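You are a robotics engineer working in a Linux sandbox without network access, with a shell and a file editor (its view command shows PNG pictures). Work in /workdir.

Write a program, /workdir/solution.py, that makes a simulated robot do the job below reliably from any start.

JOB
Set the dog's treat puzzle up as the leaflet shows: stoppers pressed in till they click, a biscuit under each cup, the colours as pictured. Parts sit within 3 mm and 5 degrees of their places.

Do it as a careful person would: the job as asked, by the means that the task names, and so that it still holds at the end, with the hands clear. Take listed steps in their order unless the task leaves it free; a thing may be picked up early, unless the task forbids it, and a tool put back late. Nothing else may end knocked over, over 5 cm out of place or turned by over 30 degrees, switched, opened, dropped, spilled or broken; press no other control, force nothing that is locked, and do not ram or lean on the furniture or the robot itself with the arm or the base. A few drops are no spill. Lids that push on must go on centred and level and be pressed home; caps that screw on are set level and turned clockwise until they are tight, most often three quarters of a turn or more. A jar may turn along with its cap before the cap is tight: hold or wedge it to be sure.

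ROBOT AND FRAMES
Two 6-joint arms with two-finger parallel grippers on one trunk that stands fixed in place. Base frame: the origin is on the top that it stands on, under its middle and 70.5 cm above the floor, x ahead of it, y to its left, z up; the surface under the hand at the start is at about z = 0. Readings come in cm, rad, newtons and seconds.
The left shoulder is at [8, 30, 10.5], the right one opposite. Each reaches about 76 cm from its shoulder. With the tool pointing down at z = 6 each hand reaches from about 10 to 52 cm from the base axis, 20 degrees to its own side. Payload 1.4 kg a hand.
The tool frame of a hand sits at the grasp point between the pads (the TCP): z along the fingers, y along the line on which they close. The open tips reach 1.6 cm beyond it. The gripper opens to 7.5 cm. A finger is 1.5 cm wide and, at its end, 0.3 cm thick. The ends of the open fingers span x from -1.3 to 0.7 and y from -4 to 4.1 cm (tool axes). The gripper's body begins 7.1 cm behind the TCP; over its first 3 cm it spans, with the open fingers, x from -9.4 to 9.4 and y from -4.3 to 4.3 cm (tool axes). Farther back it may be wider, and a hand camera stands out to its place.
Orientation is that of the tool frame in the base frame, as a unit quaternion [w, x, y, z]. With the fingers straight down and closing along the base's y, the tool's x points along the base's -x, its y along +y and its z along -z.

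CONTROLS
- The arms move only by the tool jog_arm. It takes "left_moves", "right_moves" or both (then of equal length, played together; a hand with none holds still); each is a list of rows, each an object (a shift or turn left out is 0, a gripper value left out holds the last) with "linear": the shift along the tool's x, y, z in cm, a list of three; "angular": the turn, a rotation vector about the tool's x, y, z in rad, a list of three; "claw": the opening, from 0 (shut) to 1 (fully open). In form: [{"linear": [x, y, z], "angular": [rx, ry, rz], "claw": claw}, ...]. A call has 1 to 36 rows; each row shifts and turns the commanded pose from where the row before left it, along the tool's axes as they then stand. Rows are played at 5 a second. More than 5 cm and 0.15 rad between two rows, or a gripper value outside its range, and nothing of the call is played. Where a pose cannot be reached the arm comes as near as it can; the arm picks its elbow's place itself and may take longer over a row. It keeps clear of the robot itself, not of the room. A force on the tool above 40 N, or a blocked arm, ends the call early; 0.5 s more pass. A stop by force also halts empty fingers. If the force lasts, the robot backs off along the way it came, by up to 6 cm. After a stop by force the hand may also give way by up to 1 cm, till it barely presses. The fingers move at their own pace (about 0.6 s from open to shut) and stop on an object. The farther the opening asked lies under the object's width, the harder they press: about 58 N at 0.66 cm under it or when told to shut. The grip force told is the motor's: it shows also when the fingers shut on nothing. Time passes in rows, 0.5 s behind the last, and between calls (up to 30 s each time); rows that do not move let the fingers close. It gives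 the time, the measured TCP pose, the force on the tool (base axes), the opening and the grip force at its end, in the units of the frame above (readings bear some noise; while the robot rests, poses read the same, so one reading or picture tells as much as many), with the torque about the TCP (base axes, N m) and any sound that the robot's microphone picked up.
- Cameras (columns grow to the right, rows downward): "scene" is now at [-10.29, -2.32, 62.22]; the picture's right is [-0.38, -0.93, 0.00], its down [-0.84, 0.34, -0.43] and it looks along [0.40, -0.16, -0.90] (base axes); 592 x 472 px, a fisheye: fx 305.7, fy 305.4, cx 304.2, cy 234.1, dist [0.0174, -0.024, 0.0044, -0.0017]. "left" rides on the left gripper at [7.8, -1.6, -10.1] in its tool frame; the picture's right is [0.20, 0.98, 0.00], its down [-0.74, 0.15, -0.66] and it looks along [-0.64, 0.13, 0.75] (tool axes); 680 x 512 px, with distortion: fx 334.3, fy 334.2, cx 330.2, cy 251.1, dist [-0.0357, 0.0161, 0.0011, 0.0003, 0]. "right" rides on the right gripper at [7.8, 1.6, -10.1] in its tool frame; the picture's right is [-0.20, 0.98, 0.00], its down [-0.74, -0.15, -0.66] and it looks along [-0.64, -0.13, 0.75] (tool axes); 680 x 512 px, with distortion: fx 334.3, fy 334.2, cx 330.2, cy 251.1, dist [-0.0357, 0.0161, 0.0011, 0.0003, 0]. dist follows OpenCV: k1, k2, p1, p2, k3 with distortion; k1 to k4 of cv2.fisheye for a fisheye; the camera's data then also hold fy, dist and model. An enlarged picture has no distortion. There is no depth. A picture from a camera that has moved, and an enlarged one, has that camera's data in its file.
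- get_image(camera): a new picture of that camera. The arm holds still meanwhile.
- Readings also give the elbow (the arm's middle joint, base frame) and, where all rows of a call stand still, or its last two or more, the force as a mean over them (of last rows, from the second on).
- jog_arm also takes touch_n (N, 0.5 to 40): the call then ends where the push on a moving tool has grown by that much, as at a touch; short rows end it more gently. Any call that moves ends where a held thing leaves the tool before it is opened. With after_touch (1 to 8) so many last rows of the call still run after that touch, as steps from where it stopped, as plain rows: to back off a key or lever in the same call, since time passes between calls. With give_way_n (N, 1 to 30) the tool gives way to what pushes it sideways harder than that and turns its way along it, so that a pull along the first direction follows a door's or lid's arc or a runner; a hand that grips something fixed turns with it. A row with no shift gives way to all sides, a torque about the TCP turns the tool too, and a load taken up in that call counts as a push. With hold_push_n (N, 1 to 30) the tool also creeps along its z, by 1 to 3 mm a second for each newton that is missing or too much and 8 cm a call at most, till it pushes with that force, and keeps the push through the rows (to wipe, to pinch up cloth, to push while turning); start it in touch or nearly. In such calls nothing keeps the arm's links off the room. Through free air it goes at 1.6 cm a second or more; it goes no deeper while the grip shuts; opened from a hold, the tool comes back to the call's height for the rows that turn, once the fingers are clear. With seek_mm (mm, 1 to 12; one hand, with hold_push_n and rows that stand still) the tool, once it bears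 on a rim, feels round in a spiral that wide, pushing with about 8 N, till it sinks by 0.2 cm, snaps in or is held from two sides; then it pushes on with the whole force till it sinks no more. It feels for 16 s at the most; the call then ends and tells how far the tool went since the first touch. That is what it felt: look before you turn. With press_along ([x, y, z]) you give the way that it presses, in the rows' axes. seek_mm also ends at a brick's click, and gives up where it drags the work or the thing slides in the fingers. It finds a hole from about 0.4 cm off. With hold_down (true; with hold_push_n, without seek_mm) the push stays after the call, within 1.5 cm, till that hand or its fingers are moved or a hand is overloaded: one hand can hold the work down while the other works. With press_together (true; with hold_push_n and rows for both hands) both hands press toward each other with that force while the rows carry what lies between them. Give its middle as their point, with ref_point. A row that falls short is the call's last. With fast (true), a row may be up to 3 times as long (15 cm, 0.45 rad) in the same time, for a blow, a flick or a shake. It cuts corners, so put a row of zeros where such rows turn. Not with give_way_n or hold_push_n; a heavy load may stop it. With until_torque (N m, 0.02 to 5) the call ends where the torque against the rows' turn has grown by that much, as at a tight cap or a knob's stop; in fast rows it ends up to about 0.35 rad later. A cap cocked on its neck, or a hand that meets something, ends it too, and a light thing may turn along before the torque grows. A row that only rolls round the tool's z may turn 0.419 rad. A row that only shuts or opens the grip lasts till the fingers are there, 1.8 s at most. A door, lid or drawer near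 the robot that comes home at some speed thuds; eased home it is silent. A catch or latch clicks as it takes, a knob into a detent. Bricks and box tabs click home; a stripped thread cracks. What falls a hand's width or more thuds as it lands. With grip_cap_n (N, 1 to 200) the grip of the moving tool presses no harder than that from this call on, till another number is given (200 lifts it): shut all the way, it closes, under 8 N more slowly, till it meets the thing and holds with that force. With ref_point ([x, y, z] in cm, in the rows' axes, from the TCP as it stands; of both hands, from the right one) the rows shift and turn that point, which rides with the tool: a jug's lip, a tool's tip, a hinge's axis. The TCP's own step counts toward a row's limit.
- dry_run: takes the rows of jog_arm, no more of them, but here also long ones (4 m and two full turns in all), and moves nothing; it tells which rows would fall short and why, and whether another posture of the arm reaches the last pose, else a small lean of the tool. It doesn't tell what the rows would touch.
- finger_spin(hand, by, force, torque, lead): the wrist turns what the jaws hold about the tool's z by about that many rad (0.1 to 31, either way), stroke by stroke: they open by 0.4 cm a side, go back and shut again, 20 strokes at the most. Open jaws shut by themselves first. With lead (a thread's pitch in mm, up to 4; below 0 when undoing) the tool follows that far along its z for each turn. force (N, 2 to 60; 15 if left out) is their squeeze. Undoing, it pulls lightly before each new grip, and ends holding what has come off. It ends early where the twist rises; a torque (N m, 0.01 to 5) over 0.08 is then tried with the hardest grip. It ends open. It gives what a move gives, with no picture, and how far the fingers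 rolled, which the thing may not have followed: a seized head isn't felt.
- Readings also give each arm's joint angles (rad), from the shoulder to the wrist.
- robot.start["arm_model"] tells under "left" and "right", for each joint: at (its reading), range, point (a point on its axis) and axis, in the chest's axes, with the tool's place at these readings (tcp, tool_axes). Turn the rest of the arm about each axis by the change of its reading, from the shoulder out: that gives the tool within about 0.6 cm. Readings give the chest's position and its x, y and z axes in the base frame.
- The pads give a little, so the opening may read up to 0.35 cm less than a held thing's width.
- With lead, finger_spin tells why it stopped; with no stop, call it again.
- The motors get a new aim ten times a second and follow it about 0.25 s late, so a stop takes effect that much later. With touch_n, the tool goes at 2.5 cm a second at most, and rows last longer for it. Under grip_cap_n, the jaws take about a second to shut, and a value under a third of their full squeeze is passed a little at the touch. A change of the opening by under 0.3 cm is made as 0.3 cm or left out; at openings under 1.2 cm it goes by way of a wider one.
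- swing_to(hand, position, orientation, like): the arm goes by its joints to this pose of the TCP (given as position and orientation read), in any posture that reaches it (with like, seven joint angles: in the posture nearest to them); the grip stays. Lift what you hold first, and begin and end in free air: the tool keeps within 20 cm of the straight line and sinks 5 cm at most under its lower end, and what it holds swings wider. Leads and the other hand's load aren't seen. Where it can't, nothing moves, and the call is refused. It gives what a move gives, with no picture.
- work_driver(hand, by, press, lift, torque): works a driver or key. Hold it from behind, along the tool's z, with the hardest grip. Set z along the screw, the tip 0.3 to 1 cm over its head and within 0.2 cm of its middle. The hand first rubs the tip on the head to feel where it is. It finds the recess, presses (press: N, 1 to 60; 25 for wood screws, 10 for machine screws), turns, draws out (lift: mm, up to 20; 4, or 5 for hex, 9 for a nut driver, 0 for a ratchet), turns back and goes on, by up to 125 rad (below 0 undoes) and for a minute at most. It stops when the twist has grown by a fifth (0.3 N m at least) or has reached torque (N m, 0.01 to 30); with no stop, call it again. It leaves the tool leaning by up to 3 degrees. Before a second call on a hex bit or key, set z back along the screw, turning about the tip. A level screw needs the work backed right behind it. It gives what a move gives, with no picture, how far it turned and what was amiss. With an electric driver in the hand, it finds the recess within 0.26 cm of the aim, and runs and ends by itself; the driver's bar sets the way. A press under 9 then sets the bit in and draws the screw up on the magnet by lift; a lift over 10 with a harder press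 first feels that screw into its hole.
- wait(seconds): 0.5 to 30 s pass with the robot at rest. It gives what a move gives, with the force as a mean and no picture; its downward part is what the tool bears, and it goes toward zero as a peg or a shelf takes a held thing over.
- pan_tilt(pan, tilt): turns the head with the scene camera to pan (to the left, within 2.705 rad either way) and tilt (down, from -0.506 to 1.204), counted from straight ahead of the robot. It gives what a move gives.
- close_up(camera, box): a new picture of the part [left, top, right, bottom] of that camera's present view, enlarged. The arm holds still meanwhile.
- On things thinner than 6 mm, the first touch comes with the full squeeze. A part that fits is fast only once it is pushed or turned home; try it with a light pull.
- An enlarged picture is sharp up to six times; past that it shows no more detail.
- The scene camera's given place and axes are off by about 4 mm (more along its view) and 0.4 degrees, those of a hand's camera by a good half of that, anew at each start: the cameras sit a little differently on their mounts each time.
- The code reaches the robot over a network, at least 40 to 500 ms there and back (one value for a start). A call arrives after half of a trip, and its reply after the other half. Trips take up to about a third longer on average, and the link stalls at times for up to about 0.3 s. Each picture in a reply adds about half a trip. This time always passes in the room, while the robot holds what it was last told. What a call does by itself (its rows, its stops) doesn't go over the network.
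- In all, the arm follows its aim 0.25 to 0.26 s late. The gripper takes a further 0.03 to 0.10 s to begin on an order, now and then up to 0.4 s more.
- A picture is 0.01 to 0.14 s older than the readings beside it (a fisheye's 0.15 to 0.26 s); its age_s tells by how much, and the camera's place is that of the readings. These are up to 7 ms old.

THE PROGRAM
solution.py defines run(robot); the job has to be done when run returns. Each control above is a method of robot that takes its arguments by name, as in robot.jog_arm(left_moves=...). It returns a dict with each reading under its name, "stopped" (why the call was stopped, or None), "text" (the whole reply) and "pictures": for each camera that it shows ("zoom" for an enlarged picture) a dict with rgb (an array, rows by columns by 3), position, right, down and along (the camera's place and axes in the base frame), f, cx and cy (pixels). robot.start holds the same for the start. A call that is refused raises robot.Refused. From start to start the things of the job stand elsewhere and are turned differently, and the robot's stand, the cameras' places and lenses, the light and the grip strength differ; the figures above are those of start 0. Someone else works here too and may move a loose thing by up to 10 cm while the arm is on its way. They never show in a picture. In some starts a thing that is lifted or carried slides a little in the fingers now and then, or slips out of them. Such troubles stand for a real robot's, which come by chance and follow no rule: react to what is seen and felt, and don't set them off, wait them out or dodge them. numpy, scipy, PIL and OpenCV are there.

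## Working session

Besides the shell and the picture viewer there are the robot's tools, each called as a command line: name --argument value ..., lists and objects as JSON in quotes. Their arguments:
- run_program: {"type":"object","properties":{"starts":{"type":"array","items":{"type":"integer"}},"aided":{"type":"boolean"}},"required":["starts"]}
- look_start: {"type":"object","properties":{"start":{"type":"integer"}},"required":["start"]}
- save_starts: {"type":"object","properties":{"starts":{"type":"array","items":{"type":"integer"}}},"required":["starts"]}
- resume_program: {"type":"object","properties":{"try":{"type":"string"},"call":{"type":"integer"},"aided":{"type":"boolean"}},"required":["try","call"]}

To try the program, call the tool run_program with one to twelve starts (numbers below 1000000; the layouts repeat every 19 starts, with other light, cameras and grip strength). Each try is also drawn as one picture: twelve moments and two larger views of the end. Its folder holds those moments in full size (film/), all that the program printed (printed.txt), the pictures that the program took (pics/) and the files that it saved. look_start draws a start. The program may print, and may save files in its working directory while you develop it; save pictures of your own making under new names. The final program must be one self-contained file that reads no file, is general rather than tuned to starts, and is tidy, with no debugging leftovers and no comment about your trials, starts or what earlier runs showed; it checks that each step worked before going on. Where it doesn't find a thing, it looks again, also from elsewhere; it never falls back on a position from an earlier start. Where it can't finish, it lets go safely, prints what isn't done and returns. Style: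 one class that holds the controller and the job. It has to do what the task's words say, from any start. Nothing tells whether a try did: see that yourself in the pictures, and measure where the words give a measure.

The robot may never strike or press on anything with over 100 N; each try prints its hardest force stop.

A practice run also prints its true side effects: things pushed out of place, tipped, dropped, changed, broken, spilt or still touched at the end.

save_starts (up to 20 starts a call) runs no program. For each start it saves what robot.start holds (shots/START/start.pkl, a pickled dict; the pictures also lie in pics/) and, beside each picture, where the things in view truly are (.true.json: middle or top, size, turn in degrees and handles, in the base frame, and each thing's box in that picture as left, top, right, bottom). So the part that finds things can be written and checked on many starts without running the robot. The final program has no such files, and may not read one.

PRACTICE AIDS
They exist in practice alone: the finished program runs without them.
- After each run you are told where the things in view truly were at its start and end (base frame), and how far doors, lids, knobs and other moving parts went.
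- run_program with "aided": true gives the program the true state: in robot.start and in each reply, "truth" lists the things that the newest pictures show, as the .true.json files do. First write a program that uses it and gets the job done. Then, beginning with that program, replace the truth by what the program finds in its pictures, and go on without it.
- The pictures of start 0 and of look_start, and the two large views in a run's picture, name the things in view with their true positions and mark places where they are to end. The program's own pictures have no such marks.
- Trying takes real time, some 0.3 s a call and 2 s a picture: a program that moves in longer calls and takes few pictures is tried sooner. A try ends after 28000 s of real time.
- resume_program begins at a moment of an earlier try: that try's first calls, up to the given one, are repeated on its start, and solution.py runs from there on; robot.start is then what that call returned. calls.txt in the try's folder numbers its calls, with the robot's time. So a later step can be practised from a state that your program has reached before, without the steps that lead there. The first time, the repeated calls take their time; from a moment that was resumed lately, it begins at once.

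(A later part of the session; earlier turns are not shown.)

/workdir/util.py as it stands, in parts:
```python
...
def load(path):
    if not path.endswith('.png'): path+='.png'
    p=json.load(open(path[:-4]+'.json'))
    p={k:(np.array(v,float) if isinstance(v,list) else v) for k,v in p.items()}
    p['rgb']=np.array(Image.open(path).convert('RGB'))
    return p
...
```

```bash
cd /workdir && cat kin.py dev.py util.py view.py shapefit.py && cat tmp/f1.py tmp/f2.py tmp/f3.py
```

```text
import numpy as np, pickle
from scipy.spatial.transform import Rotation as Rot
def R_of(q): return Rot.from_quat([q[1],q[2],q[3],q[0]]).as_matrix()
class Arm:
    def __init__(s,start,side):
        m=start['arm_model'][side]; c=np.array(start['chest position'])
        s.idx=[0,1,3,4,5,6]
        s.at=np.array(m['at'])[s.idx]; s.rng=np.array(m['range'])[s.idx]
        s.pt=np.array(m['point'])[s.idx]+c; s.ax=np.array(m['axis'])[s.idx]; s.ax/=np.linalg.norm(s.ax,axis=1)[:,None]
        s.p0=np.array(m['tcp'])+c; s.R0=Rot.from_matrix(np.array(m['tool_axes']).T).as_matrix()
    def fk(s,q,jac=False):
        R=np.eye(3);t=np.zeros(3);A=[];P=[]
        for i in range(6):
            A.append(R@s.ax[i]);P.append(R@s.pt[i]+t)
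            Ri=Rot.from_rotvec(s.ax[i]*(q[i]-s.at[i])).as_matrix()
            t=t+R@(s.pt[i]-Ri@s.pt[i]);R=R@Ri
        p=R@s.p0+t;Rt=R@s.R0
        if jac:
            A=np.array(A);P=np.array(P)
            return p,Rt,np.vstack([np.cross(A,p-P).T,A.T]),P
        return p,Rt
    def ik(s,p,R,q=None):
        q=np.array(s.at if q is None else q,float)
        for it in range(100):
            pp,RR,J,_=s.fk(q,True)
            e=np.r_[p-pp,20*Rot.from_matrix(R@RR.T).as_rotvec()]
            if np.linalg.norm(e)<1e-3: break
            J=J.copy();J[3:]*=20
            dq=np.linalg.solve(J.T@J+0.5*np.eye(6),J.T@e)
            q=q+dq*min(1,0.3/np.abs(dq).max())
        margin=np.minimum(q-s.rng[:,0],s.rng[:,1]-q)
        return q,np.linalg.norm(e),margin
DOWN=np.diag([-1.,1,-1])
def ori(yaw,lean,roll=0):
    return Rot.from_euler('z',yaw,degrees=True).as_matrix()@Rot.from_euler('y',-lean,degrees=True).as_matrix()@DOWN@Rot.from_euler('z',roll,degrees=True).as_matrix()
if __name__=='__main__':
    d=pickle.load(open('shots/0/start.pkl','rb'))
    a=Arm(d,'right')
    for lean in (-15,0,15,30,45,60,90):
        print('lean',lean)
        for r in (12,16,20,25,30,35,40,45,50):
            ok=[]
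            for z in range(0,42,1):
                q,e,m=a.ik(np.array([6+r,-30,z]),ori(0,lean))
                if e<0.05 and m.min()>0.02: ok.append(z)
            print('  r',r,(ok[0],ok[-1]) if ok else None,end=';')
        print()
import numpy as np, cv2, pickle, json
from scipy.spatial.transform import Rotation as Rot
def R_of(q): return Rot.from_quat([q[1],q[2],q[3],q[0]]).as_matrix()
DOWN=np.diag([-1.,1,-1])
def ori(yaw,lean,roll=0):
    return Rot.from_euler('z',yaw,degrees=True).as_matrix()@Rot.from_euler('y',-lean,degrees=True).as_matrix()@DOWN@Rot.from_euler('z',roll,degrees=True).as_matrix()
def project(p,P):
    P=np.atleast_2d(np.array(P,float))
    d=P-p['position']; c=np.stack([d@p['right'],d@p['down'],d@p['along']],1)
    K=np.array([[p['f'],0,p['cx']],[0,p.get('fy',p['f']),p['cy']],[0,0,1]])
    if p.get('model')=='fisheye':
        return cv2.fisheye.projectPoints(c.reshape(-1,1,3),np.zeros(3),np.zeros(3),K,np.array(p['dist']))[0].reshape(-1,2)
    return cv2.projectPoints(c,np.zeros(3),np.zeros(3),K,np.array(p.get('dist',np.zeros(5)),float))[0].reshape(-1,2)
class Dev:
    def __init__(s,robot):
        s.r=robot; s.last=robot.start; s.n=0; s.cmd={h:s.pose(h) for h in ('left','right')}
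    def pose(s,h): return np.array(s.last[h+'_position']),R_of(s.last[h+'_orientation'])
    def rows(s,h,p,R,claw=None,step=3,n=None):
        p0,R0=s.cmd[h]; p=np.array(p,float); s.cmd[h]=(p,R)
        rv=Rot.from_matrix(R0.T@R).as_rotvec()
        n=n or max(1,int(np.ceil(max(np.linalg.norm(p-p0)/step,np.linalg.norm(rv)/0.12))))
        rows=[]
        for i in range(n):
            Ri=R0@Rot.from_rotvec(rv*i/n).as_matrix()
            row={'linear':list(Ri.T@(p-p0)/n),'angular':list(rv/n)}
            if claw is not None: row['claw']=claw
            rows.append(row)
        return rows
    def go(s,h,p,R,claw=None,step=3,**kw):
        s.last=s.r.jog_arm(**{h+'_moves':s.rows(h,p,R,claw,step)},**kw)
        pp,RR=s.pose(h)
        print('go',h,np.round(p,2),'err',np.round(pp-p,2),np.round(np.degrees(Rot.from_matrix(RR@R.T).as_rotvec()),2),'F',s.last[h+'_ft_force'],s.last['stopped'],[l for l in s.last['text'].split('\n') if 'reach' in l or 'sound' in l])
        return s.last
    def pic(s,c):
        r=s.r.get_image(camera=c); s.last={**s.last,**r}; return r['pictures'][c]
    def zoom(s,c,p,P,w):
        u,v=project(p,P)[0]
        H,W=p['rgb'].shape[:2]; u=np.clip(u,w,W-w); v=np.clip(v,w,H-w)
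        r=s.r.close_up(camera=c,box=[int(u-w),int(v-w),int(u+w),int(v+w)])
        return r['pictures']['zoom']
    def grip(s,h,c,**kw):
        s.last=s.r.jog_arm(**{h+'_moves':[{'claw':c},{},{}]},**kw); print('grip',h,c,s.last[h+'_finger_gap'],s.last[h+'_gripper_force'],s.last[h+'_ft_force'],s.last['stopped'])
import numpy as np, cv2, json, pickle, glob
from PIL import Image
from view import montage
def load(path):
    if not path.endswith('.png'): path+='.png'
    p=json.load(open(path[:-4]+'.json'))
    p={k:(np.array(v,float) if isinstance(v,list) else v) for k,v in p.items()}
    p['rgb']=np.array(Image.open(path).convert('RGB'))
    return p
def grid(img,step=50,scale=1,x0=0,y0=0):
    im=cv2.resize(img,None,fx=scale,fy=scale,interpolation=cv2.INTER_CUBIC).copy()
    for x in range((-x0)%step,img.shape[1],step):
        X=int((x+.5)*scale); cv2.line(im,(X,0),(X,8),(0,255,255),1); cv2.putText(im,str(x+x0),(X+2,20),0,.4,(0,255,255))
    for y in range((-y0)%step,img.shape[0],step):
        Y=int((y+.5)*scale); cv2.line(im,(0,Y),(8,Y),(0,255,255),1); cv2.putText(im,str(y+y0),(10,Y+4),0,.4,(0,255,255))
    return im
import numpy as np, cv2, sys, glob
from PIL import Image
def montage(ims,cols,out,size=None,labels=None):
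    if size: ims=[cv2.resize(i,(size,int(round(i.shape[0]*size/i.shape[1]))),interpolation=cv2.INTER_AREA) for i in ims]
    H=max(i.shape[0] for i in ims);W=max(i.shape[1] for i in ims)
    rows=(len(ims)+cols-1)//cols
    M=np.zeros((H*rows,W*cols,3),np.uint8)
    for k,i in enumerate(ims):
        y,x=H*(k//cols),W*(k%cols)
        M[y:y+i.shape[0],x:x+i.shape[1]]=i
        if labels: cv2.putText(M,str(labels[k]),(x+3,y+14),0,0.5,(0,255,255),1,cv2.LINE_AA)
    Image.fromarray(M).save(out)
if __name__=='__main__':
    cols,size=int(sys.argv[1]),int(sys.argv[2]); fs=sys.argv[3:]
    montage([np.array(Image.open(f).convert('RGB')) for f in fs],cols,'/workdir/tmp/a.png',size,[f.split('/')[-1][:-4] for f in fs])
import sys; sys.path.insert(0,'/workdir/src')
from a_geom import *
from util import *
np.set_printoptions(precision=3,suppress=True,linewidth=200)
def draw(v,part,T,others=(),im=None,r=12):
    im=v.rgb.copy() if im is None else im
    s,o,_=visible_edges(part,T,v.T[:3,3],others)
    for u,k in zip(project(v,carry(T,s[:,:3])),o):
        if abs(u).max()<3000: cv2.circle(im,(int(round(u[0]*16)),int(round(u[1]*16))),r,(0,255,0) if k else (0,90,255),-1,cv2.LINE_AA,4)
    return im
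def crop(im,v,part,T,m=15,size=420):
    u=project(v,carry(T,np.vstack([s.corners for s in part.solids])))
    lo=np.clip(u.min(0)-m,0,v.size-1);hi=np.clip(u.max(0)+m,1,v.size); c=(lo+hi)/2; h=(hi-lo).max()/2
    M=np.array([[size/2/h,0,size/2-c[0]*size/2/h],[0,size/2/h,size/2-c[1]*size/2/h]])
    return cv2.warpAffine(im,M,(size,size),flags=cv2.INTER_CUBIC)
def shapefit(make,params,sig,obs,spread,reach=0.3,iters=5):
    """obs: list of [views, T, others]; joint fit of the shape numbers and each pose"""
    names=list(sig); p=dict(params); p0=dict(params)
    for o in obs: o.append(o[1].copy())
    for it in range(iters):
        part=make(**p); base=[]
        vars_=[make(**{**p,n:p[n]+0.01}) for n in names]
        N=len(names); H=np.diag([1/sig[n]**2 for n in names]); g=np.array([(p0[n]-p[n])/sig[n]**2 for n in names])
        for o in obs:
            r=fit(o[0],part,o[3],spread,reach if it==0 else 0.15,o[2],start=o[1]); o[1]=T=r.T
            A=np.zeros((N+6,N+6)); b=np.zeros(N+6); prior=1/np.r_[spread[:3],np.radians(spread[3:])]**2
            A[N:,N:]=np.diag(prior); c=shift(*part.middle); off=inverse(o[3]@c)@T@c; b[N:]=-prior*np.r_[off[:3,3],rotvec(off)]
            for v in o[0]:
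                s,ol,_=visible_edges(part,T,v.T[:3,3],o[2])
                f=edge_candidates(v,part,T,o[2],0.12 if it<iters-2 else 0.07)
                if not f: continue
                gaps,w=edge_residuals(f,T,max(.7,f.span*.5)); w=w/(0.5+(0.03*f.scale)**2)*4
                P=carry(T,f.points); px=project(v,P)
                sl=np.stack([((project(v,P+1e-3*a)-px)*f.across).sum(1)*1e3 for a in T[:3,:3].T],1)
                Js=[]
                for q in vars_:
                    s2,_,_=visible_edges(q,T,v.T[:3,3],o[2]); d=np.linalg.norm(f.points[:,None]-s2[None,:,:3],axis=2)
                    tang=s[in_picture(v,project(v,carry(T,s[:,:3])))][:,3:6]
                    d=d+10*(np.abs(tang@s2[:,3:6].T)<0.995); j=d.argmin(1); dp=s2[j,:3]-f.points
                    dp-=tang*(dp*tang).sum(1)[:,None]; ok=np.linalg.norm(dp,axis=1)<0.03
                    Js.append((dp*sl).sum(1)/0.01*ok)
                J=np.c_[np.array(Js).T,sl,np.cross(f.points-part.middle,sl)]
                A+=J.T@(J*w[:,None]); b+=J.T@(gaps*w)
            K=A[:N,N:]@np.linalg.inv(A[N:,N:]); H+=A[:N,:N]-K@A[N:,:N]; g+=b[:N]-K@b[N:]
            base.append(round(float(r.share),2))
        d=np.linalg.solve(H,g)
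        for n,x in zip(names,d): p[n]+=x
    sd=np.sqrt(np.diag(np.linalg.inv(H)))
    print({n:'%.3f±%.3f'%(p[n],s) for n,s in zip(names,sd)},base)
    return p
import sys; sys.path.insert(0,'/workdir')
from shapefit import *
def upright(lt=1.5,ct=.15,hw=1.5,zs=11.9,sw=.55,ci=.4,hi=.8,co=.4,ho=.4):
    s=[stack((0,-hw+ct,hw-ct,-.8+ct,.8-ct),(ct,-hw,hw,-.8,.8),(lt,-hw,hw,-.8,.8)),stack((lt,-2,2,-.8,.8),(zs,-2,2,-.8,.8))]
    for k in (-1,1):
        s.append(hull([(k*x,y,z) for y in(-.8,.8) for x,z in ((sw,zs),(2,zs),(2,14.2-ho),(2-co,14.2),(sw+ci,14.2),(sw,14.2-hi))]))
    return shape(s,middle=np.array([0,0,7.1]),blur=0.03)
def bottle(ri=1.8,zp=6.7,rc=.75,lc=3.25,rp=.45,cc=.1,cb=.1,R=2.1):
    s=[lathe([(R-cb,0),(R,cb),(R,8.5)])]
    for k in(-1,1):
        T=shift(z=zp)@turn(X*k*90*DEG)
        s+=[lathe([(rc,1.9),(rc,lc-cc),(rc-cc,lc)],T),lathe([(rp,lc),(rp,4-cc),(rp-cc,4)],T)]
    return shape(s,[ring_samples(Z*8.5,ri,(0,1),(-.2,-1))],middle=np.array([0,0,4.25]),blur=0.03)
def V(n,dp=(0,0,0),dr=(0,0,0)):
    v=make_view(load('/workdir/runs/'+n)); v.T=shift(*dp)@turn_about(v.T[:3,3],np.radians(dr))@v.T; return v
def search(views,part,T,spread,reach,d=0.8,others=()):
    best=None
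    for dx in (-d,0,d):
        for dy in (-d,0,d):
            r=fit(views,part,T,spread,1.0,others,start=shift(dx,dy,0)@T)
            if best is None or r.score>best.score: best=r
    return best.T
if __name__=='__main__':
    rr=dict(dp=(-.1,.45,-.6),dr=(-1,-.8,-2.4)); sp=np.array([1,1,1,1,1,3.])
    U=upright(); obs=[]
    for n,P in ((['004_start0/pics/017_zoom'],(36.3,-35.3,.2)),(['004_start0/pics/017_zoom'],(36.2,-42.8,.2)),(['007_start0/pics/005_right','007_start0/pics/007_zoom','007_start0/pics/008_zoom'],(36,-34.5,.5)),(['007_start0/pics/005_right','007_start0/pics/006_zoom','007_start0/pics/009_zoom'],(35.9,-42,.5)),(['007_start0/pics/017_right','007_start0/pics/018_zoom','007_start0/pics/019_zoom'],(36,-34.5,.5))):
        vs=[V(x,**({} if '004' in x else rr)) for x in n]; stand=[(shape([stack((0,-2.9,2.9,-5,5),(1.5,-2.9,2.9,-5,5))],blur=-.02),level(P,-1))]
        obs.append([vs,search(vs,U,level(P,-1),sp,.5,others=stand),stand])
    for n,P,y in ((['009_start0/pics/025_left','009_start0/pics/026_zoom'],(32.1,-12.2,7.7),-1),(['009_start0/pics/032_left','009_start0/pics/033_zoom'],(31.5,-11.9,7.5),69)):
        vs=[V(x,dp=(-.7,0,.2),dr=(0,1.2,5.3)) for x in n]; occ=[(shape([stack((8,-5,5,-5,5),(20,-5,5,-5,5))],blur=0),level(P,y))]
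        obs.append([vs,search(vs,U,level(P,y),sp*[1,1,1,2,2,1],.5,others=occ),occ])
    p=shapefit(upright,dict(lt=1.5,ct=.15,hw=1.5,zs=11.9,sw=.55,ci=.4,hi=.8,co=.4,ho=.4),dict(lt=.3,ct=.1,hw=.1,zs=.3,sw=.2,ci=.2,hi=.3,co=.2,ho=.2),obs,sp*[1,1,1,2,2,1],iters=7)
    U=upright(**p); ims=[crop(draw(o[0][min(1,len(o[0])-1)],U,o[1],o[2]),o[0][min(1,len(o[0])-1)],U,o[1]) for o in obs[1:]]
    Bo=bottle(); obs=[]
    for n,P in ((['004_start0/pics/017_zoom'],(26.3,-36.5,.1)),(['007_start0/pics/011_right','007_start0/pics/012_zoom'],(26,-35.7,.4)),(['007_start0/pics/017_right','007_start0/pics/019_zoom'],(26,-35.7,.4)),(['007_start0/pics/011_right'],(25.9,-48.1,.4))):
        vs=[V(x,**({} if '004' in x else rr)) for x in n]; obs.append([vs,search(vs,Bo,level(P,-1),sp,.5),[]])
    p=shapefit(bottle,dict(ri=1.8,zp=6.7,rc=.75,lc=3.25,rp=.45,cc=.1,cb=.1,R=2.1),dict(ri=.1,zp=.5,rc=.2,lc=.2,rp=.2,cc=.05,cb=.1,R=.03),obs,sp,iters=8)
    Bo=bottle(**p); ims+=[crop(draw(o[0][-1],Bo,o[1]),o[0][-1],Bo,o[1]) for o in obs[1:3]]
    montage(ims,4,'/workdir/tmp/a.png')
import sys; sys.path.insert(0,'/workdir'); sys.path.insert(0,'/workdir/tmp')
from f1 import *
def stopper(R=2.15,hp=.6,rp=1.72,c=.2,rh=.65,cp=.12):
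    return shape([lathe([(R,hp),(R,2-c),(R-c,2)]),lathe([(rp-cp,0),(rp,cp*1.5),(rp,hp)])],[ring_samples(Z*2,rh,(0,1),(-.2,-1),24)],middle=np.array([0,0,1.]),blur=.03)
def cup(R=2.6,h1=.6,r2=2.1,h2=3.3,r3=1.3,h3=4,rk=1.15,c=.15,cb=.1):
    return shape([lathe([(R-cb,0),(R,cb),(R,h1),(r2,h2),(r3,h3)]),lathe([(rk,h3),(rk,5.7-c),(rk-c,5.7)])],middle=np.array([0,0,2.5]),blur=.03)
def biscuit(R=1.45,c=.2,cb=.2):
    return shape([lathe([(R-cb,0),(R,cb),(R,1.8-c),(R-c,1.8)])],middle=np.array([0,0,.9]),blur=.03)
if __name__=='__main__':
    ll=dict(dp=(-.1,-.7,.3),dr=(1.5,0.3,5.3)); rr=dict(dp=(-.6,.3,-.6),dr=(0,-1,-2.4)); sp=np.array([1,1,1,1.5,1.5,.1]); a='007_start0/pics/'; b='010_start0/pics/'
    ims=[]
    def go(make,p,sig,items,show):
        part=make(**p); obs=[]
        for n,P,k in items:
            vs=[V(x,**k) for x in n]; obs.append([vs,search(vs,part,level(P),sp,.5),[]])
        p=shapefit(make,p,sig,obs,sp,iters=8); part=make(**p)
        for i in show: o=obs[i]; ims.append(crop(draw(o[0][-1],part,o[1]),o[0][-1],part,o[1]))
    go(stopper,dict(R=2.15,hp=.6,rp=1.72,c=.2,rh=.65,cp=.12),dict(R=.02,hp=.2,rp=.1,c=.1,rh=.1,cp=.1),[([a+'053_zoom'],(30.9,13.2,.4),ll),([a+'058_zoom'],(30.9,13.2,.4),ll),([b+'022_zoom'],(23.5,14.9,.4),rr),([b+'026_zoom'],(23.5,14.9,.4),rr),([b+'031_zoom'],(23.5,14.9,.4),rr)],(1,3,4))
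    sc=dict(dp=(-.3,.7,.4))
    go(cup,dict(R=2.6,h1=.6,r2=2.1,h2=3.3,r3=1.3,h3=4,rk=1.15,c=.15,cb=.1),dict(R=.02,h1=.5,r2=.3,h2=.4,r3=.3,h3=.4,rk=.2,c=.1,cb=.1),[([a+'054_zoom'],(35.5,27.2,.4),ll),([a+'059_zoom'],(36.3,18.9,.4),ll),(['004_start0/pics/013_zoom'],(35.5,27.2,.4),sc),(['004_start0/pics/013_zoom'],(36.3,18.9,.4),sc)],(0,1,2))
    go(biscuit,dict(R=1.45,c=.2,cb=.2),dict(R=.02,c=.1,cb=.1),[([a+'055_zoom'],(23.8,28.8,.4),ll),([a+'057_left'],(24.4,22.7,.4),ll),(['004_start0/pics/013_zoom'],(23.8,28.8,.4),sc)],(0,1))
    montage(ims,4,'/workdir/tmp/a.png')
import sys; sys.path.insert(0,'/workdir'); sys.path.insert(0,'/workdir/tmp')
from f1 import *
def fingers(gap=7.5,xb=.65,xt=-.5,t0=.25,i0=0,zk=-.7,xk=-2.6,tk=.7,ik=.1,x2=-5.5,t2=2.,i2=.3,xb0=.5,zt=1.6):
    s=[]
    for k in (-1,1):
        L=lambda z,x0,x1,a,b:(z,x0,x1,k*(gap/2+a),k*(gap/2+b))
        s+=[stack(L(zt,xt,xb0,i0,t0),L(zk,xk,xb,ik,tk),step=.1),stack(L(zk,xk,xb,ik,tk),L(-3.5,x2,xb,i2,t2))]
    return shape(s,middle=np.zeros(3),blur=.03)
def tool(r,h): return pose(Rotation.from_quat(np.roll(r[h+'_orientation'],-1)).as_matrix(),r[h+'_position'])
if __name__=='__main__':
    obs=[]; sp=np.array([.2,.2,.2,.1,.1,.1])
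    occ=shape([stack((-3.3,-9,3,-9,9),(-4,-9,3,-9,9))],blur=0)
    for i in range(19):
        d=pickle.load(open(f'/workdir/shots/{i}/start.pkl','rb'))
        for h in ('left','right'):
            v=make_view(d['pictures'][h]); v.T=inverse(tool(d,h))@v.T
            if i<1: print(v.T)
            obs.append([[v],np.eye(4),[(occ,np.eye(4))]])
    p=dict(xb=.65,xt=-.5,t0=.25,i0=0,zk=-.7,xk=-2.6,tk=.7,ik=.1,x2=-5.5,t2=2.,i2=.3,xb0=.5,zt=1.6)
    p=shapefit(fingers,p,dict(xb=.1,xt=.3,t0=.1,i0=.1,zk=.5,xk=.3,tk=.2,ik=.1,x2=.4,t2=.3,i2=.2,xb0=.2,zt=.05),obs,sp,reach=.7,iters=8)
    F=fingers(**p)
    t=np.array([o[1][:3,3] for o in obs]); print(t[::2].mean(0),t[1::2].mean(0),t.std(0),np.abs(t).max(0))
    montage([cv2.resize(draw(o[0][0],F,o[1],o[2],r=8)[160:380,140:540],None,fx=2,fy=2) for o in (obs[1],obs[26])],2,'/workdir/tmp/a.png')
```

View /workdir/start0/pics/000_scene.png

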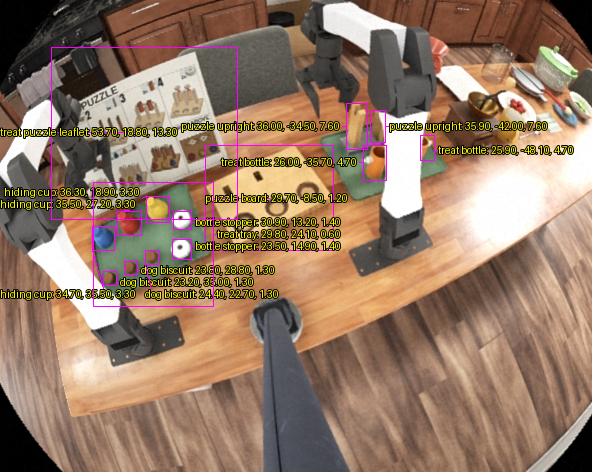

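```bash
cd /workdir && ls runs/004_start0/pics runs/010_start0/pics runs/009_start0/pics | grep -v json | tr '\n' ' '; head -c 2500 tmp/layouts.txt; cat vis.py; cat solution.py | tail -30
```

```text
runs/004_start0/pics: 000_left.png 000_right.png 000_scene.png 007_scene.png 008_zoom.png 009_zoom.png 010_zoom.png 011_zoom.png 012_zoom.png 013_zoom.png 015_scene.png 016_zoom.png 017_zoom.png  runs/009_start0/pics: 000_left.png 000_right.png 000_scene.png 006_left.png 007_zoom.png 008_scene.png 009_zoom.png 015_right.png 017_right.png 020_right.png 021_zoom.png 024_right.png 025_left.png 026_zoom.png 027_zoom.png 028_scene.png 029_zoom.png 031_right.png 032_left.png 033_zoom.png 034_zoom.png 035_scene.png 036_zoom.png  runs/010_start0/pics: 000_left.png 000_right.png 000_scene.png 009_scene.png 010_zoom.png 012_scene.png 013_zoom.png 015_scene.png 016_zoom.png 018_scene.png 019_zoom.png 021_right.png 022_zoom.png 024_right.png 026_zoom.png 028_right.png 030_right.png 031_zoom.png 035_scene.png 036_zoom.png 037_right.png 039_scene.png 040_zoom.png == 0 [-0.386, 1.129] [-10.29  -2.32  62.22] 305.7 334.3
   bottle stopper [4.3, 4.3, 2.0] [([23.5, 14.9], -84.0), ([30.9, 13.2], -84.0)]
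   dog biscuit [2.9, 2.9, 1.8] [([23.2, 35.0], -84.0), ([23.8, 28.8], -84.0), ([24.4, 22.7], -84.0)]
   hiding cup [5.2, 5.2, 5.7] [([34.7, 35.5], -84.0), ([35.5, 27.2], -84.0), ([36.3, 18.9], -84.0)]
   puzzle board [25.0, 18.4, 2.4] [([29.7, -8.5], -82.0)]
   puzzle upright [1.6, 4.0, 14.2] [([35.8, -49.5], -91.0), ([35.9, -42.0], -91.0), ([36.0, -34.5], -91.0)]
   treat bottle [8.0, 4.2, 8.5] [([25.9, -48.1], -91.0), ([26.0, -35.7], -91.0)]
   treat puzzle leaflet [42.0, 19.3, 26.5] [([53.7, 18.8], -90.0)]
   treat tray [30.0, 22.0, 1.2] [([29.8, 24.1], -84.0)]
== 1 [-0.312, 0.724] [-7.92 -2.6  65.23] 305.7 334.3
   bottle stopper [4.3, 4.3, 2.0] [([24.2, 15.1], -91.0), ([31.4, 12.5], -91.0)]
   dog biscuit [2.9, 2.9, 1.8] [([26.0, 22.7], -91.0), ([26.1, 28.9], -91.0), ([26.2, 35.1], -91.0)]
   hiding cup [5.2, 5.2, 5.7] [([37.4, 17.7], -91.0), ([37.5, 26.0], -91.0), ([37.7, 34.3], -91.0)]
   puzzle board [25.0, 18.4, 2.4] [([28.3, -8.1], -94.0)]
   puzzle upright [1.6, 4.0, 14.2] [([36.3, -34.8], -88.0), ([36.4, -42.4], -89.0), ([36.6, -49.9], -89.0)]
   treat bottle [8.0, 4.2, 8.5] [([26.3, -36.3], -89.0)]
   treat puzzle leaflet [42.0, 19.3, 26.5] [([54.0, 18.0], -90.0)]
   treat tray [30.0, 22.0, 1.2] [([31.5, 23.5], -91.0)]
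   upright tray [30.0, 22.0, 2.0] [([31.2, -42.5], -89.0)]
== 2 [-0.375, 1.119] [-10.2   -2.29  62.29] 305.7 334.3
   bottle stopper [4.3, 4.3, 2.0] [([23.5, 9.1], -87.0), ([30.9, 7.1], -87.0)]
   dog biscuit [2.9, 2.9, 1.8] [([24.0, 29.2], -87.0), ([24.4, 23.0], -87.0), ([24.8, 16.8], -87.0)]
   hiding cup [5.2, 5.2, 5.7] [([35.5, 29.2], -87.0), ([36.0, 20.9], -87.0), ([36.5, 12.6], -87.0)]
   puzzle board [25.0, 18.4, 2.4] [([28.3, -14.4], -90.0)]
   puzzle upright [1.6, 4.0, 14.2] [([35.9, -56.1], -91.0), ([36.0, -48.6], -91.0), ([36.1, -41.1], -91.0)]
   treat bottle [8.0, 4.2, 8.5] [([25.9, -54.7], -91.0), ([26.1, -42.3], -91.0)]
   treat tray [30.0, 22.0, 1.2] [([30.2, 18.1], -87.0)]
   upright tray [30.0, 22.0, 2.0] [([30.8, -48.5], -91.0)]
== 3 [0.105, 1.031] [-9.21  0.71 62.85] 305.7 334.3
   bottle stopper [4.3, 4.3, 2.0] [([22.0, 15.1], -93.0), ([29.1, 12.3], -93.0)]
   dog biscuit [2.9, 2.9, 1.8] [([24.1, 22.6], -93.0), ([24.4, 28.8], -93.0), ([24.7, 35.0], -93.0)]
   hiding cup [5.2, 5.2, 5.7] [([35.3, 17.2], -93.0), ([35.7, 25.5], -93.0), ([36.1, 33.8], -93.0)]
   puzzle board [25import numpy as np, cv2
from scipy.spatial.transform import Rotation as Rot

def frame(R=None,p=None):
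    T=np.eye(4)
    if R is not None: T[:3,:3]=R
    if p is not None: T[:3,3]=p
    return T
def inv(T): return frame(T[:3,:3].T,-T[:3,:3].T@T[:3,3])
def apply(T,P): return np.asarray(P,float)@T[:3,:3].T+T[:3,3]
def rot(v): return cv2.Rodrigues(np.asarray(v,float))[0]
def rotvec(R): return Rot.from_matrix(R[:3,:3]).as_rotvec()
def rz(deg): return rot([0,0,np.radians(deg)])
def unit(v): 
    v=np.asarray(v,float); return v/np.maximum(np.linalg.norm(v,axis=-1,keepdims=True),1e-9)

class View:
    def __init__(s,pic):
        s.rgb=pic['rgb']; s.h,s.w=s.rgb.shape[:2]
        s.img=cv2.GaussianBlur(s.rgb.astype(np.float32),(0,0),0.8)
        R=np.stack([pic['right'],pic['down'],pic['along']],1).astype(float)
        u,_,vt=np.linalg.svd(R)
        s.read=frame(u@vt,pic['position']); s.T=s.read.copy()
        s.f=np.array([pic['f'],pic.get('fy',pic['f'])]); s.c=np.array([pic['cx'],pic['cy']])
        s.fish=pic.get('model')=='fisheye'; s.dist=np.array(pic.get('dist',np.zeros(5)),float)
    def lens(s,C):
        z=np.maximum(C[...,2],1e-3); x=C[...,0]/z; y=C[...,1]/z; k=s.dist
        r2=x*x+y*y
        if s.fish:
            r=np.sqrt(r2)+1e-9; t=np.arctan(r); t2=t*t
            g=t*(1+t2*(k[0]+t2*(k[1]+t2*(k[2]+t2*k[3]))))/r
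            x,y=x*g,y*g
        else:
            q=np.minimum(r2,2.5); g=1+q*(k[0]+q*(k[1]+q*k[4]))
            x,y=x*g+2*k[2]*x*y+k[3]*(r2+2*x*x),y*g+k[2]*(r2+2*y*y)+2*k[3]*x*y
        return np.stack([x,y],-1)*s.f+s.c
    def px(s,P): return s.lens(apply(inv(s.T),P))
    def ray(s,uv):
        uv=np.asarray(uv,float).reshape(-1,1,2); K=np.array([[s.f[0],0,s.c[0]],[0,s.f[1],s.c[1]],[0,0,1]])
        xy=(cv2.fisheye.undistortPoints(uv,K,s.dist) if s.fish else cv2.undistortPoints(uv,K,s.dist)).reshape(-1,2)
        return unit(np.c_[xy,np.ones(len(xy))])@s.T[:3,:3].T
    def on_plane(s,uv,z):
        d=s.ray(uv); o=s.T[:3,3]; return o+d*((z-o[2])/d[:,2:3])
    def sample(s,uv):
        uv=uv.astype(np.float32)
        return cv2.remap(s.img,uv[...,0],uv[...,1],cv2.INTER_LINEAR,borderMode=cv2.BORDER_REPLICATE)
    def inside(s,uv,m=2): return (uv[...,0]>m)&(uv[...,0]<s.w-1-m)&(uv[...,1]>m)&(uv[...,1]<s.h-1-m)

def seg(a,b,step=0.25):
    a,b=np.array(a,float),np.array(b,float); n=max(2,int(np.linalg.norm(b-a)/step))
    t=(np.arange(n)+.5)/n
    return np.hstack([a+(b-a)*t[:,None],np.tile(unit(b-a),(n,1))])
def circ(c,r,n=48):
    a=np.arange(n)*2*np.pi/n
    return np.stack([c[0]+r*np.cos(a),c[1]+r*np.sin(a),np.full(n,c[2]),-np.sin(a),np.cos(a),0*a],1)
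def loop(pts,step=0.25): return np.vstack([seg(pts[i-1],pts[i],step) for i in range(len(pts))])
def rect(cx,cy,hx,hy,z,step=0.25): return loop([(cx-hx,cy-hy,z),(cx+hx,cy-hy,z),(cx+hx,cy+hy,z),(cx-hx,cy+hy,z)],step)
def board_edges():
    E=[rect(0,0,9.2,12.5,2.4,0.4)]
    for y in (-8.3,0,8.3):
        E+= [rect(5,y,1.55,.85,2.4,0.15),circ((-5,y,2.4),2.72)]
    return np.vstack(E)
def measure(v,C,D,reach,k=3):
    uv=v.lens(C); t=unit(v.lens(C+0.01*D)-uv); n=np.stack([t[:,1],-t[:,0]],1)
    o=np.arange(-reach-1,reach+1.01,0.5)
    prof=v.sample(uv[:,None]+o[None,:,None]*n[:,None])
    g=np.linalg.norm(prof[:,2:]-prof[:,:-2],axis=2); o=o[1:-1]
    pk=(g[:,1:-1]>g[:,:-2])&(g[:,1:-1]>=g[:,2:])
    sc=np.where(pk,g[:,1:-1],0); idx=np.argsort(-sc,1)[:,:k]; r=np.arange(len(C))[:,None]
    a,b,c=g[r,idx],g[r,idx+1],g[r,idx+2]
    off=o[idx+1]+0.25*(a-c)/np.minimum(a-2*b+c,-1e-6)
    st=sc[r,idx]*(v.inside(uv,3)&(C[:,2]>1))[:,None]
    return uv,n,off,st
def fit6(v,E,T,reaches=(25,15,8,4,3,3)):
    M=inv(v.T)@T
    for reach in reaches:
        C=apply(M,E[:,:3]); D=E[:,3:]@M[:3,:3].T
        uv0,n,off,st=measure(v,C,D,reach)
        for sig in (reach/1.5,reach/2,reach/3,reach/4,reach/5):
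            C=apply(M,E[:,:3]); uv=v.lens(C); d=((uv-uv0)*n).sum(1)
            res=off-d[:,None]; w=np.clip(st-4,0,15)/15/(1+(res/sig)**2)**2
            j=w.argmax(1); r=np.arange(len(j)); res=res[r,j]; w=w[r,j]
            G=np.stack([((v.lens(C+1e-3*e)-uv)*n).sum(1)/1e-3 for e in np.eye(3)],1)
            c0=M[:3,3]
            J=np.hstack([G,np.cross(C-c0,G)])
            H=(J*w[:,None]).T@J; x=np.linalg.solve(H+1e-3*np.eye(6),(J*w[:,None]).T@res)
            M=frame(rot(x[3:])@M[:3,:3],c0+x[:3])
    return v.T@M,np.sqrt((w*res**2).sum()/w.sum()),w.sum(),w
def draw(v,E,T,w=None,img=None,col=(0,255,0)):
    im=v.rgb.copy() if img is None else img
    for i,u in enumerate(v.px(apply(T,E[:,:3]))):
        if abs(u).max()<3000: cv2.circle(im,(int(round(u[0]*16)),int(round(u[1]*16))),14,col if w is None or w[i]>0.2 else (255,0,255),-1,cv2.LINE_AA,4)
    return im
        r=s.r.close_up(camera=c,box=[int(u-w),int(v-w),int(u+w),int(v+w)])
        return r['pictures']['zoom']
    def grip(s,h,c,**kw):
        s.last=s.r.jog_arm(**{h+'_moves':[{'claw':c},{},{}]},**kw); print('grip',h,c,s.last[h+'_finger_gap'],s.last[h+'_gripper_force'],s.last[h+'_ft_force'],s.last['stopped'])
LOG=[]
def run(robot):
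    d=Dev(robot)
    def shot(h,tag,zs=()):
        p=d.pic(h)
        LOG.append((tag,h,{k:v for k,v in d.last.items()}))
        for P,w in zs:
            z=d.zoom(h,p,P,w); LOG.append((tag,'zoom',{**d.last,'pictures':{'zoom':z}}))
    fix=Rot.from_euler('z',2.4,degrees=True).as_matrix()
    robot.pan_tilt(pan=-0.1,tilt=0.8)
    d.go('right',[39.7,-29.7,22],ori(0,20))
    d.go('left',[34,29.7,22],ori(0,20))
    d.go('left',[22,48,20],ori(45,20))
    d.go('right',[28,-12,22],ori(40,40))
    for roll in (-45,45):
        d.go('right',[30,0,22],ori(88,88,roll)); shot('scene','g',[([30,-8,22],80)])
    d.grip('right',0.3); shot('scene','g',[([30,-8,22],80)])
    d.go('right',[30,0,22],ori(88,88,-45)); shot('scene','g',[([30,-8,22],80)])
    d.go('right',[23.5,14.9,12],fix@ori(70,28),claw=0.85); shot('right','s',[([23.5,14.9,1.4],60)])
    d.go('right',[23.5,14.9,6],fix@ori(70,28)); shot('right','s',[([23.5,14.9,1.4],60)])
    d.go('right',[23.5,14.4,3.0],fix@ori(70,28),step=1); shot('right','s')
    d.grip('right',0,grip_cap_n=25); shot('right','s',[([23.5,14.9,1.4],70)])
    d.go('right',[23.5,14.4,15],fix@ori(70,28))
    d.go('right',[30,0,22],ori(88,88,-45)); shot('scene','g',[([30,0,22],49)]); shot('right','s')
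    d.go('right',[30,0,22],ori(88,88,45)); shot('scene','g',[([30,0,22],49)])
    pickle.dump((robot.start,LOG),open('log.pkl','wb'))
```

```bash
cd /workdir && python3 view.py 3 560 runs/004_start0/pics/{007_scene,008_zoom,011_zoom,012_zoom,013_zoom,017_zoom}.png && cp tmp/a.png tmp/b.png && python3 view.py 3 600 runs/009_start0/pics/{015_right,020_right,024_right,031_right}.png runs/010_start0/pics/{021_right,030_right}.png
```

```text
(no output)
```

View /workdir/tmp/b.png

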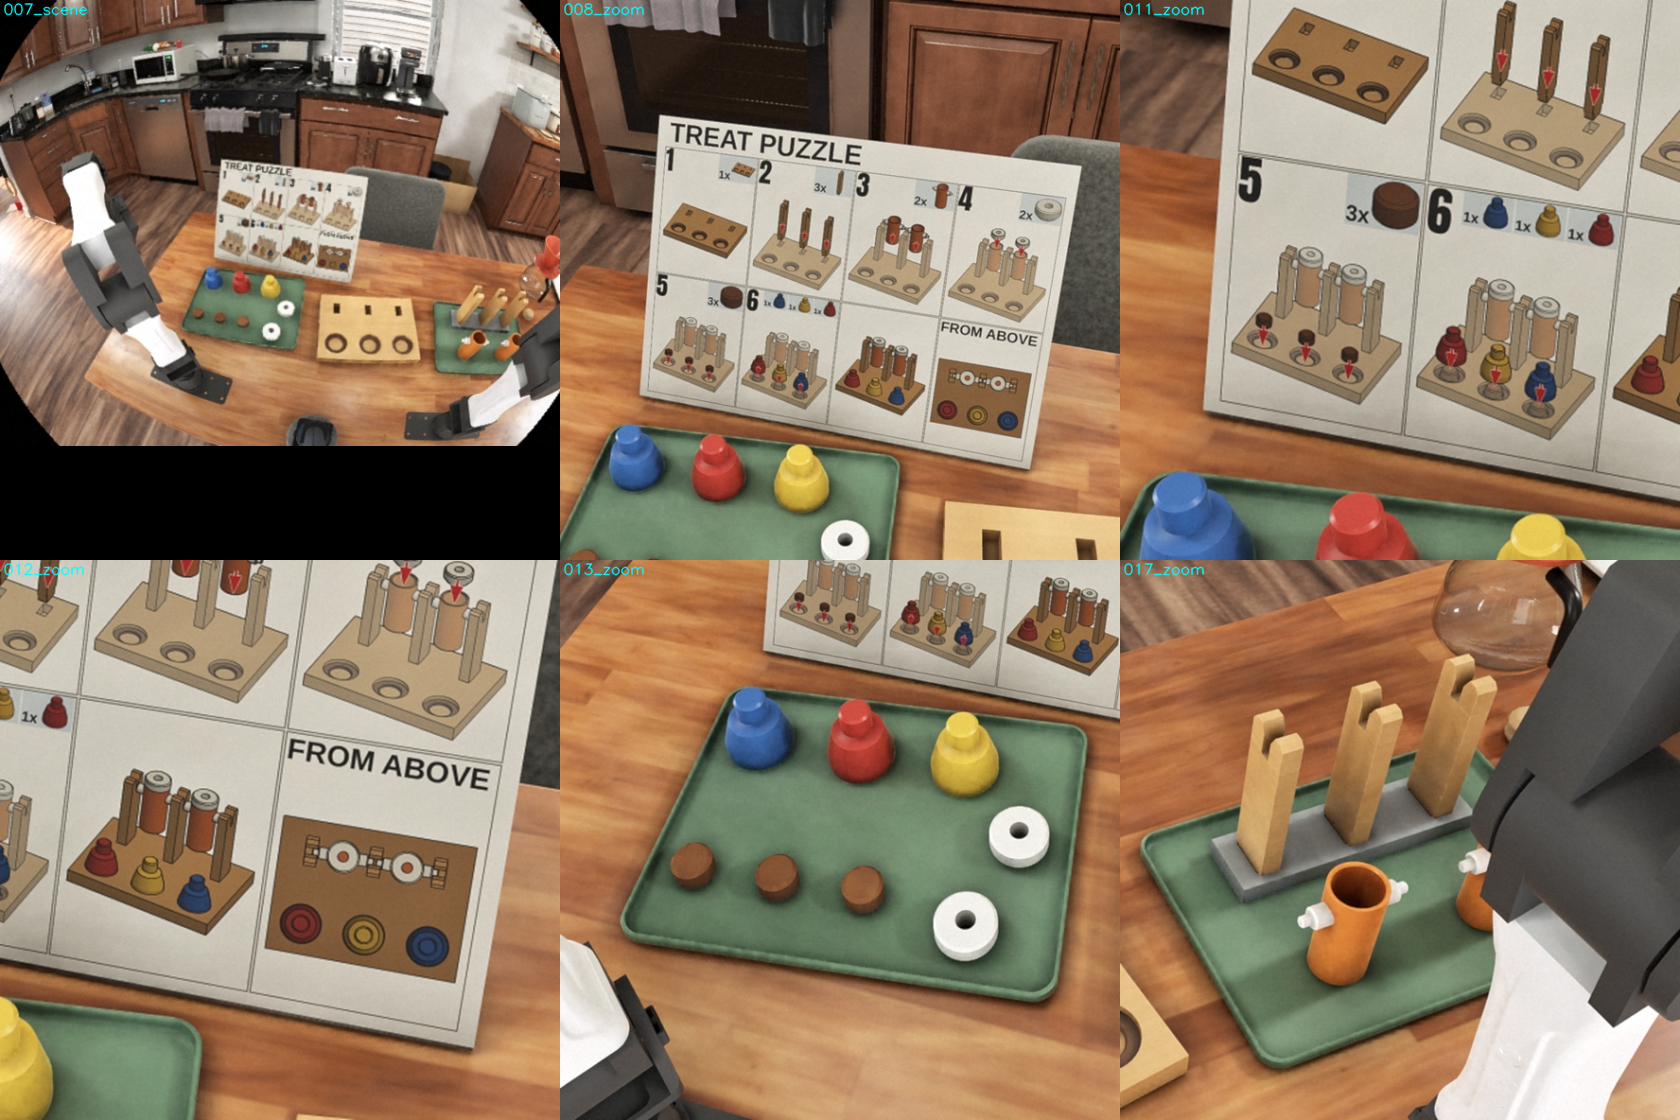

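View /workdir/tmp/a.png

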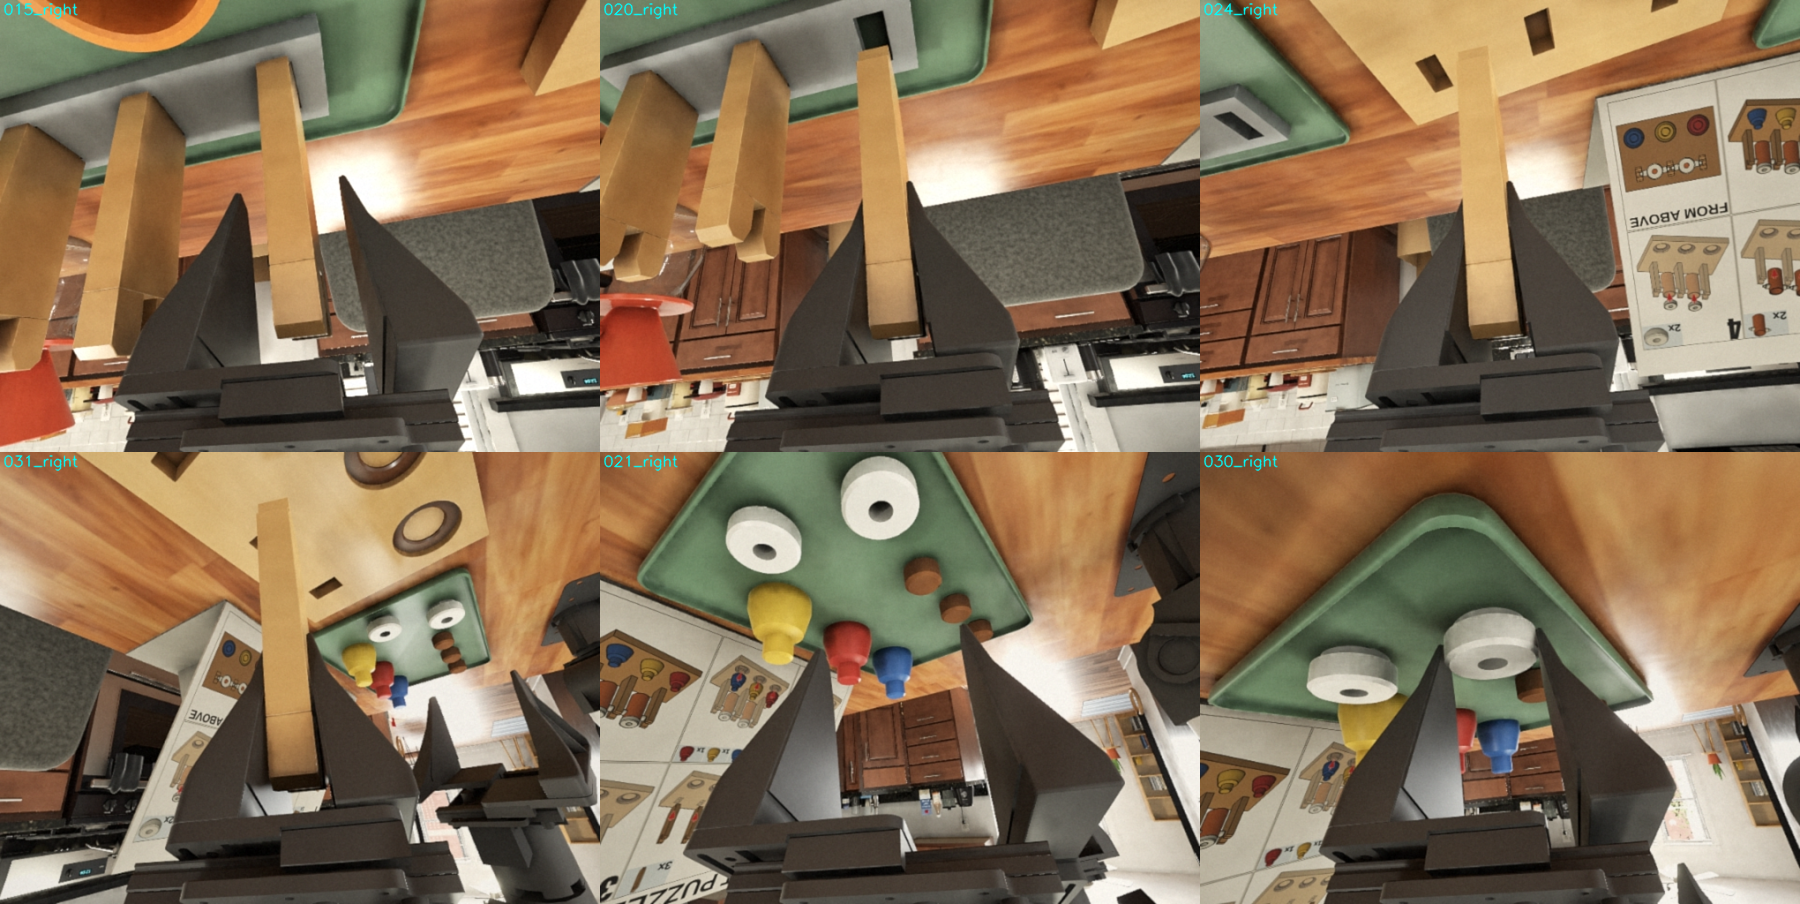

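```bash
cd /workdir && cat > tmp/t1.py <<'E'
import sys; sys.path.insert(0,'/workdir')
from shapefit import *
import pickle
start,LOG=pickle.load(open('runs/007_start0/log.pkl','rb'))
print(start.keys()); print(start['arm_model']['right'])
for tag,h,r in LOG: print(tag,h,r[('left' if h=='left' else 'right')+'_position'],list(r['pictures']), end=' | ')
print(LOG[3][2]['text']); print(LOG[3][2].keys())
E
python3 tmp/t1.py; cat runs/007_start0/printed.txt | head -40; ls runs/007_start0
```

```text
dict_keys(['stopped', 'text', 'time_s', 'left_position', 'left_orientation', 'left_ft_force', 'left_moment', 'left_finger_gap', 'left_gripper_force', 'left_joint angles', 'left_elbow', 'right_position', 'right_orientation', 'right_ft_force', 'right_moment', 'right_finger_gap', 'right_gripper_force', 'right_joint angles', 'right_elbow', 'chest position', 'chest axes', 'head pan, tilt', 'truth', 'pictures', 'arm_model'])
{'at': [0.00698, 0.44698, 0.0, 1.28282, 1.43152, 1.56608, 0.00332], 'range': [[-2.58309, 3.01942], [-1.53589, 2.05949], [0.0, 0.0], [0.03491, 3.05433], [-1.53589, 1.53589], [0.03491, 3.10669], [-2.05949, 2.05949]], 'point': [[6.0, -30.0, -4.09], [8.0, -29.98, 0.0], [8.0, -29.98, 0.0], [19.41, -29.9, 23.81], [44.55, -29.73, 25.85], [48.35, -29.71, 18.37], [44.33, -29.72, 14.92]], 'axis': [[0.0, 0.0, 1.0], [-0.0069, 1.0, 0.0], [0.0, 0.0, 0.0], [-0.0069, 1.0, 0.0], [-0.0069, 1.0, 0.0], [-0.9998, -0.0069, 0.0199], [-0.0199, 0.0046, -0.9998]], 'slides': [False, False, False, False, False, False, False], 'tcp': [39.67, -29.67, 1.91], 'tool_axes': [[-0.9998, -0.0036, 0.0199], [-0.0035, 1.0, 0.0046], [-0.0199, 0.0046, -0.9998]]}
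tray right [30.51, -41.92, 20.29] ['right'] | go left [36 30 24] err [-0.03 -0.23  0.1 ] [-0.11  0.29 -0.02] F [-0.4, 0.3, 0.6] None []
go right [ 39.7 -29.7  22. ] err [-0.02 -0.11 -0.34] [-0.07  1.   -0.25] F [-0.8, -1.0, -1.1] None []
go right [ 30 -42  20] err [0.51 0.08 0.29] [-0.24 -1.1   0.09] F [1.8, -0.4, 1.3] None []
go right [ 25 -36  15] err [-0.28  0.18  0.06] [ 0.33 -0.1   0.14] F [0.5, -1.7, 1.5] None []
go right [ 26 -26  20] err [ 0.07 -0.13 -0.38] [-0.04  0.55  0.23] F [-0.4, -0.6, -0.3] None []
go right [ 26 -19  14] err [-0.28 -0.19  0.21] [-0.28 -0.19  0.06] F [0.4, -1.7, -1.0] None []
go right [30 -9 15] err [0.13 0.06 0.18] [ 0.11 -0.69 -0.46] F [-0.8, -0.6, -1.3] None []
go right [30 -9 20] err [ 0.27  0.02 -0.53] [-0.26  1.11  0.2 ] F [1.7, 0.6, 0.8] None []
go right [30 -9 14] err [-0.01  0.08  0.49] [ 0.45 -1.06 -0.45] F [-1.4, -1.8, -0.5] None []
go right [26 -9 14] err [-0.06  0.02 -0.24] [-0.19  0.39  0.93] F [0.9, 1.9, 0.8] None []
go right [ 27 -15  20] err [-0.07 -0.08  0.08] [-0.51  0.16 -0.44] F [-0.8, 0.9, 0.9] None []
go right [34 -9 20] err [-0.15 -0.16  0.27] [ 0.79 -0.17  0.14] F [-2.2, -1.0, -2.3] None []
go right [34 -2 12] err [-0.1   0.13  0.1 ] [-0.15  0.19  0.21] F [-1.0, -0.7, 0.0] None []
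go right [ 34 -16  12] err [ 0.21  0.22 -0.45] [-0.5  -0.04 -0.44] F [1.0, 1.1, 0.2] None []
go right [34 -9 12] err [ 0.12 -0.21  0.22] [ 0.34 -0.08  0.05] F [0.9, -0.4, 1.3] None []
go right [25 -9  8] err [-0.05 -0.1   0.19] [-0.2  -0.47  0.38] F [1.0, -1.1, -0.5] None []
go right [30 -9 15] err [-0.2  -0.27 -0.07] [0.34 0.23 0.23] F [-0.6, -1.9, -0.7] None []
go right [ 28 -24  22] err [-0.02  0.48 -0.04] [-0.15  0.19 -0.49] F [0.0, 0.4, 0.3] None []
go left [30 24 15] err [0.13 0.41 0.3 ] [ 0.34 -1.03 -0.11] F [0.1, 0.4, 0.5] None []
go left [22 14  9] err [-0.15  0.02 -0.2 ] [-0.22  1.1  -0.05] F [0.2, -1.2, 1.0] None []
go left [27  0 15] err [0.09 0.17 0.05] [-0.11 -0.9   0.55] F [-0.5, 1.6, -1.0] None []
go left [28 -6 20] err [ 0.19 -0.22 -0.44] [ 0.56  0.78 -0.04] F [0.9, -1.4, 1.4] None []
go left [24 -9 12] err [0.88 0.32 2.07] [-3.05 -2.54 -2.58] F [-1.3, 3.0, -2.2] None ['left hand out of reach, approached as far as the arm can: row 4 (row 4: the arm would meet the other arm; short by 2.0 cm and 0.07 rad)']
go left [24 -2  8] err [ 0.88 -6.68  6.09] [ -7.88 -11.4  -22.17] F [0.6, -0.1, 0.6] None ['left hand out of reach, approached as far as the arm can: row 1 (row 1: the arm would meet the other arm; short by 2.0 cm and 0.105 rad)']
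calls.txt
film
film.png
log.pkl
pics
printed.txt
solution.pyTraceback (most recent call last):
  File "/workdir/tmp/t1.py", line 6, in <module>
    for tag,h,r in LOG: print(tag,h,r[('left' if h=='left' else 'right')+'_position'],list(r['pictures']), end=' | ')
                                    ~^^^^^^^^^^^^^^^^^^^^^^^^^^^^^^^^^^^^^^^^^^^^^^^^
KeyError: 'right_position'
```

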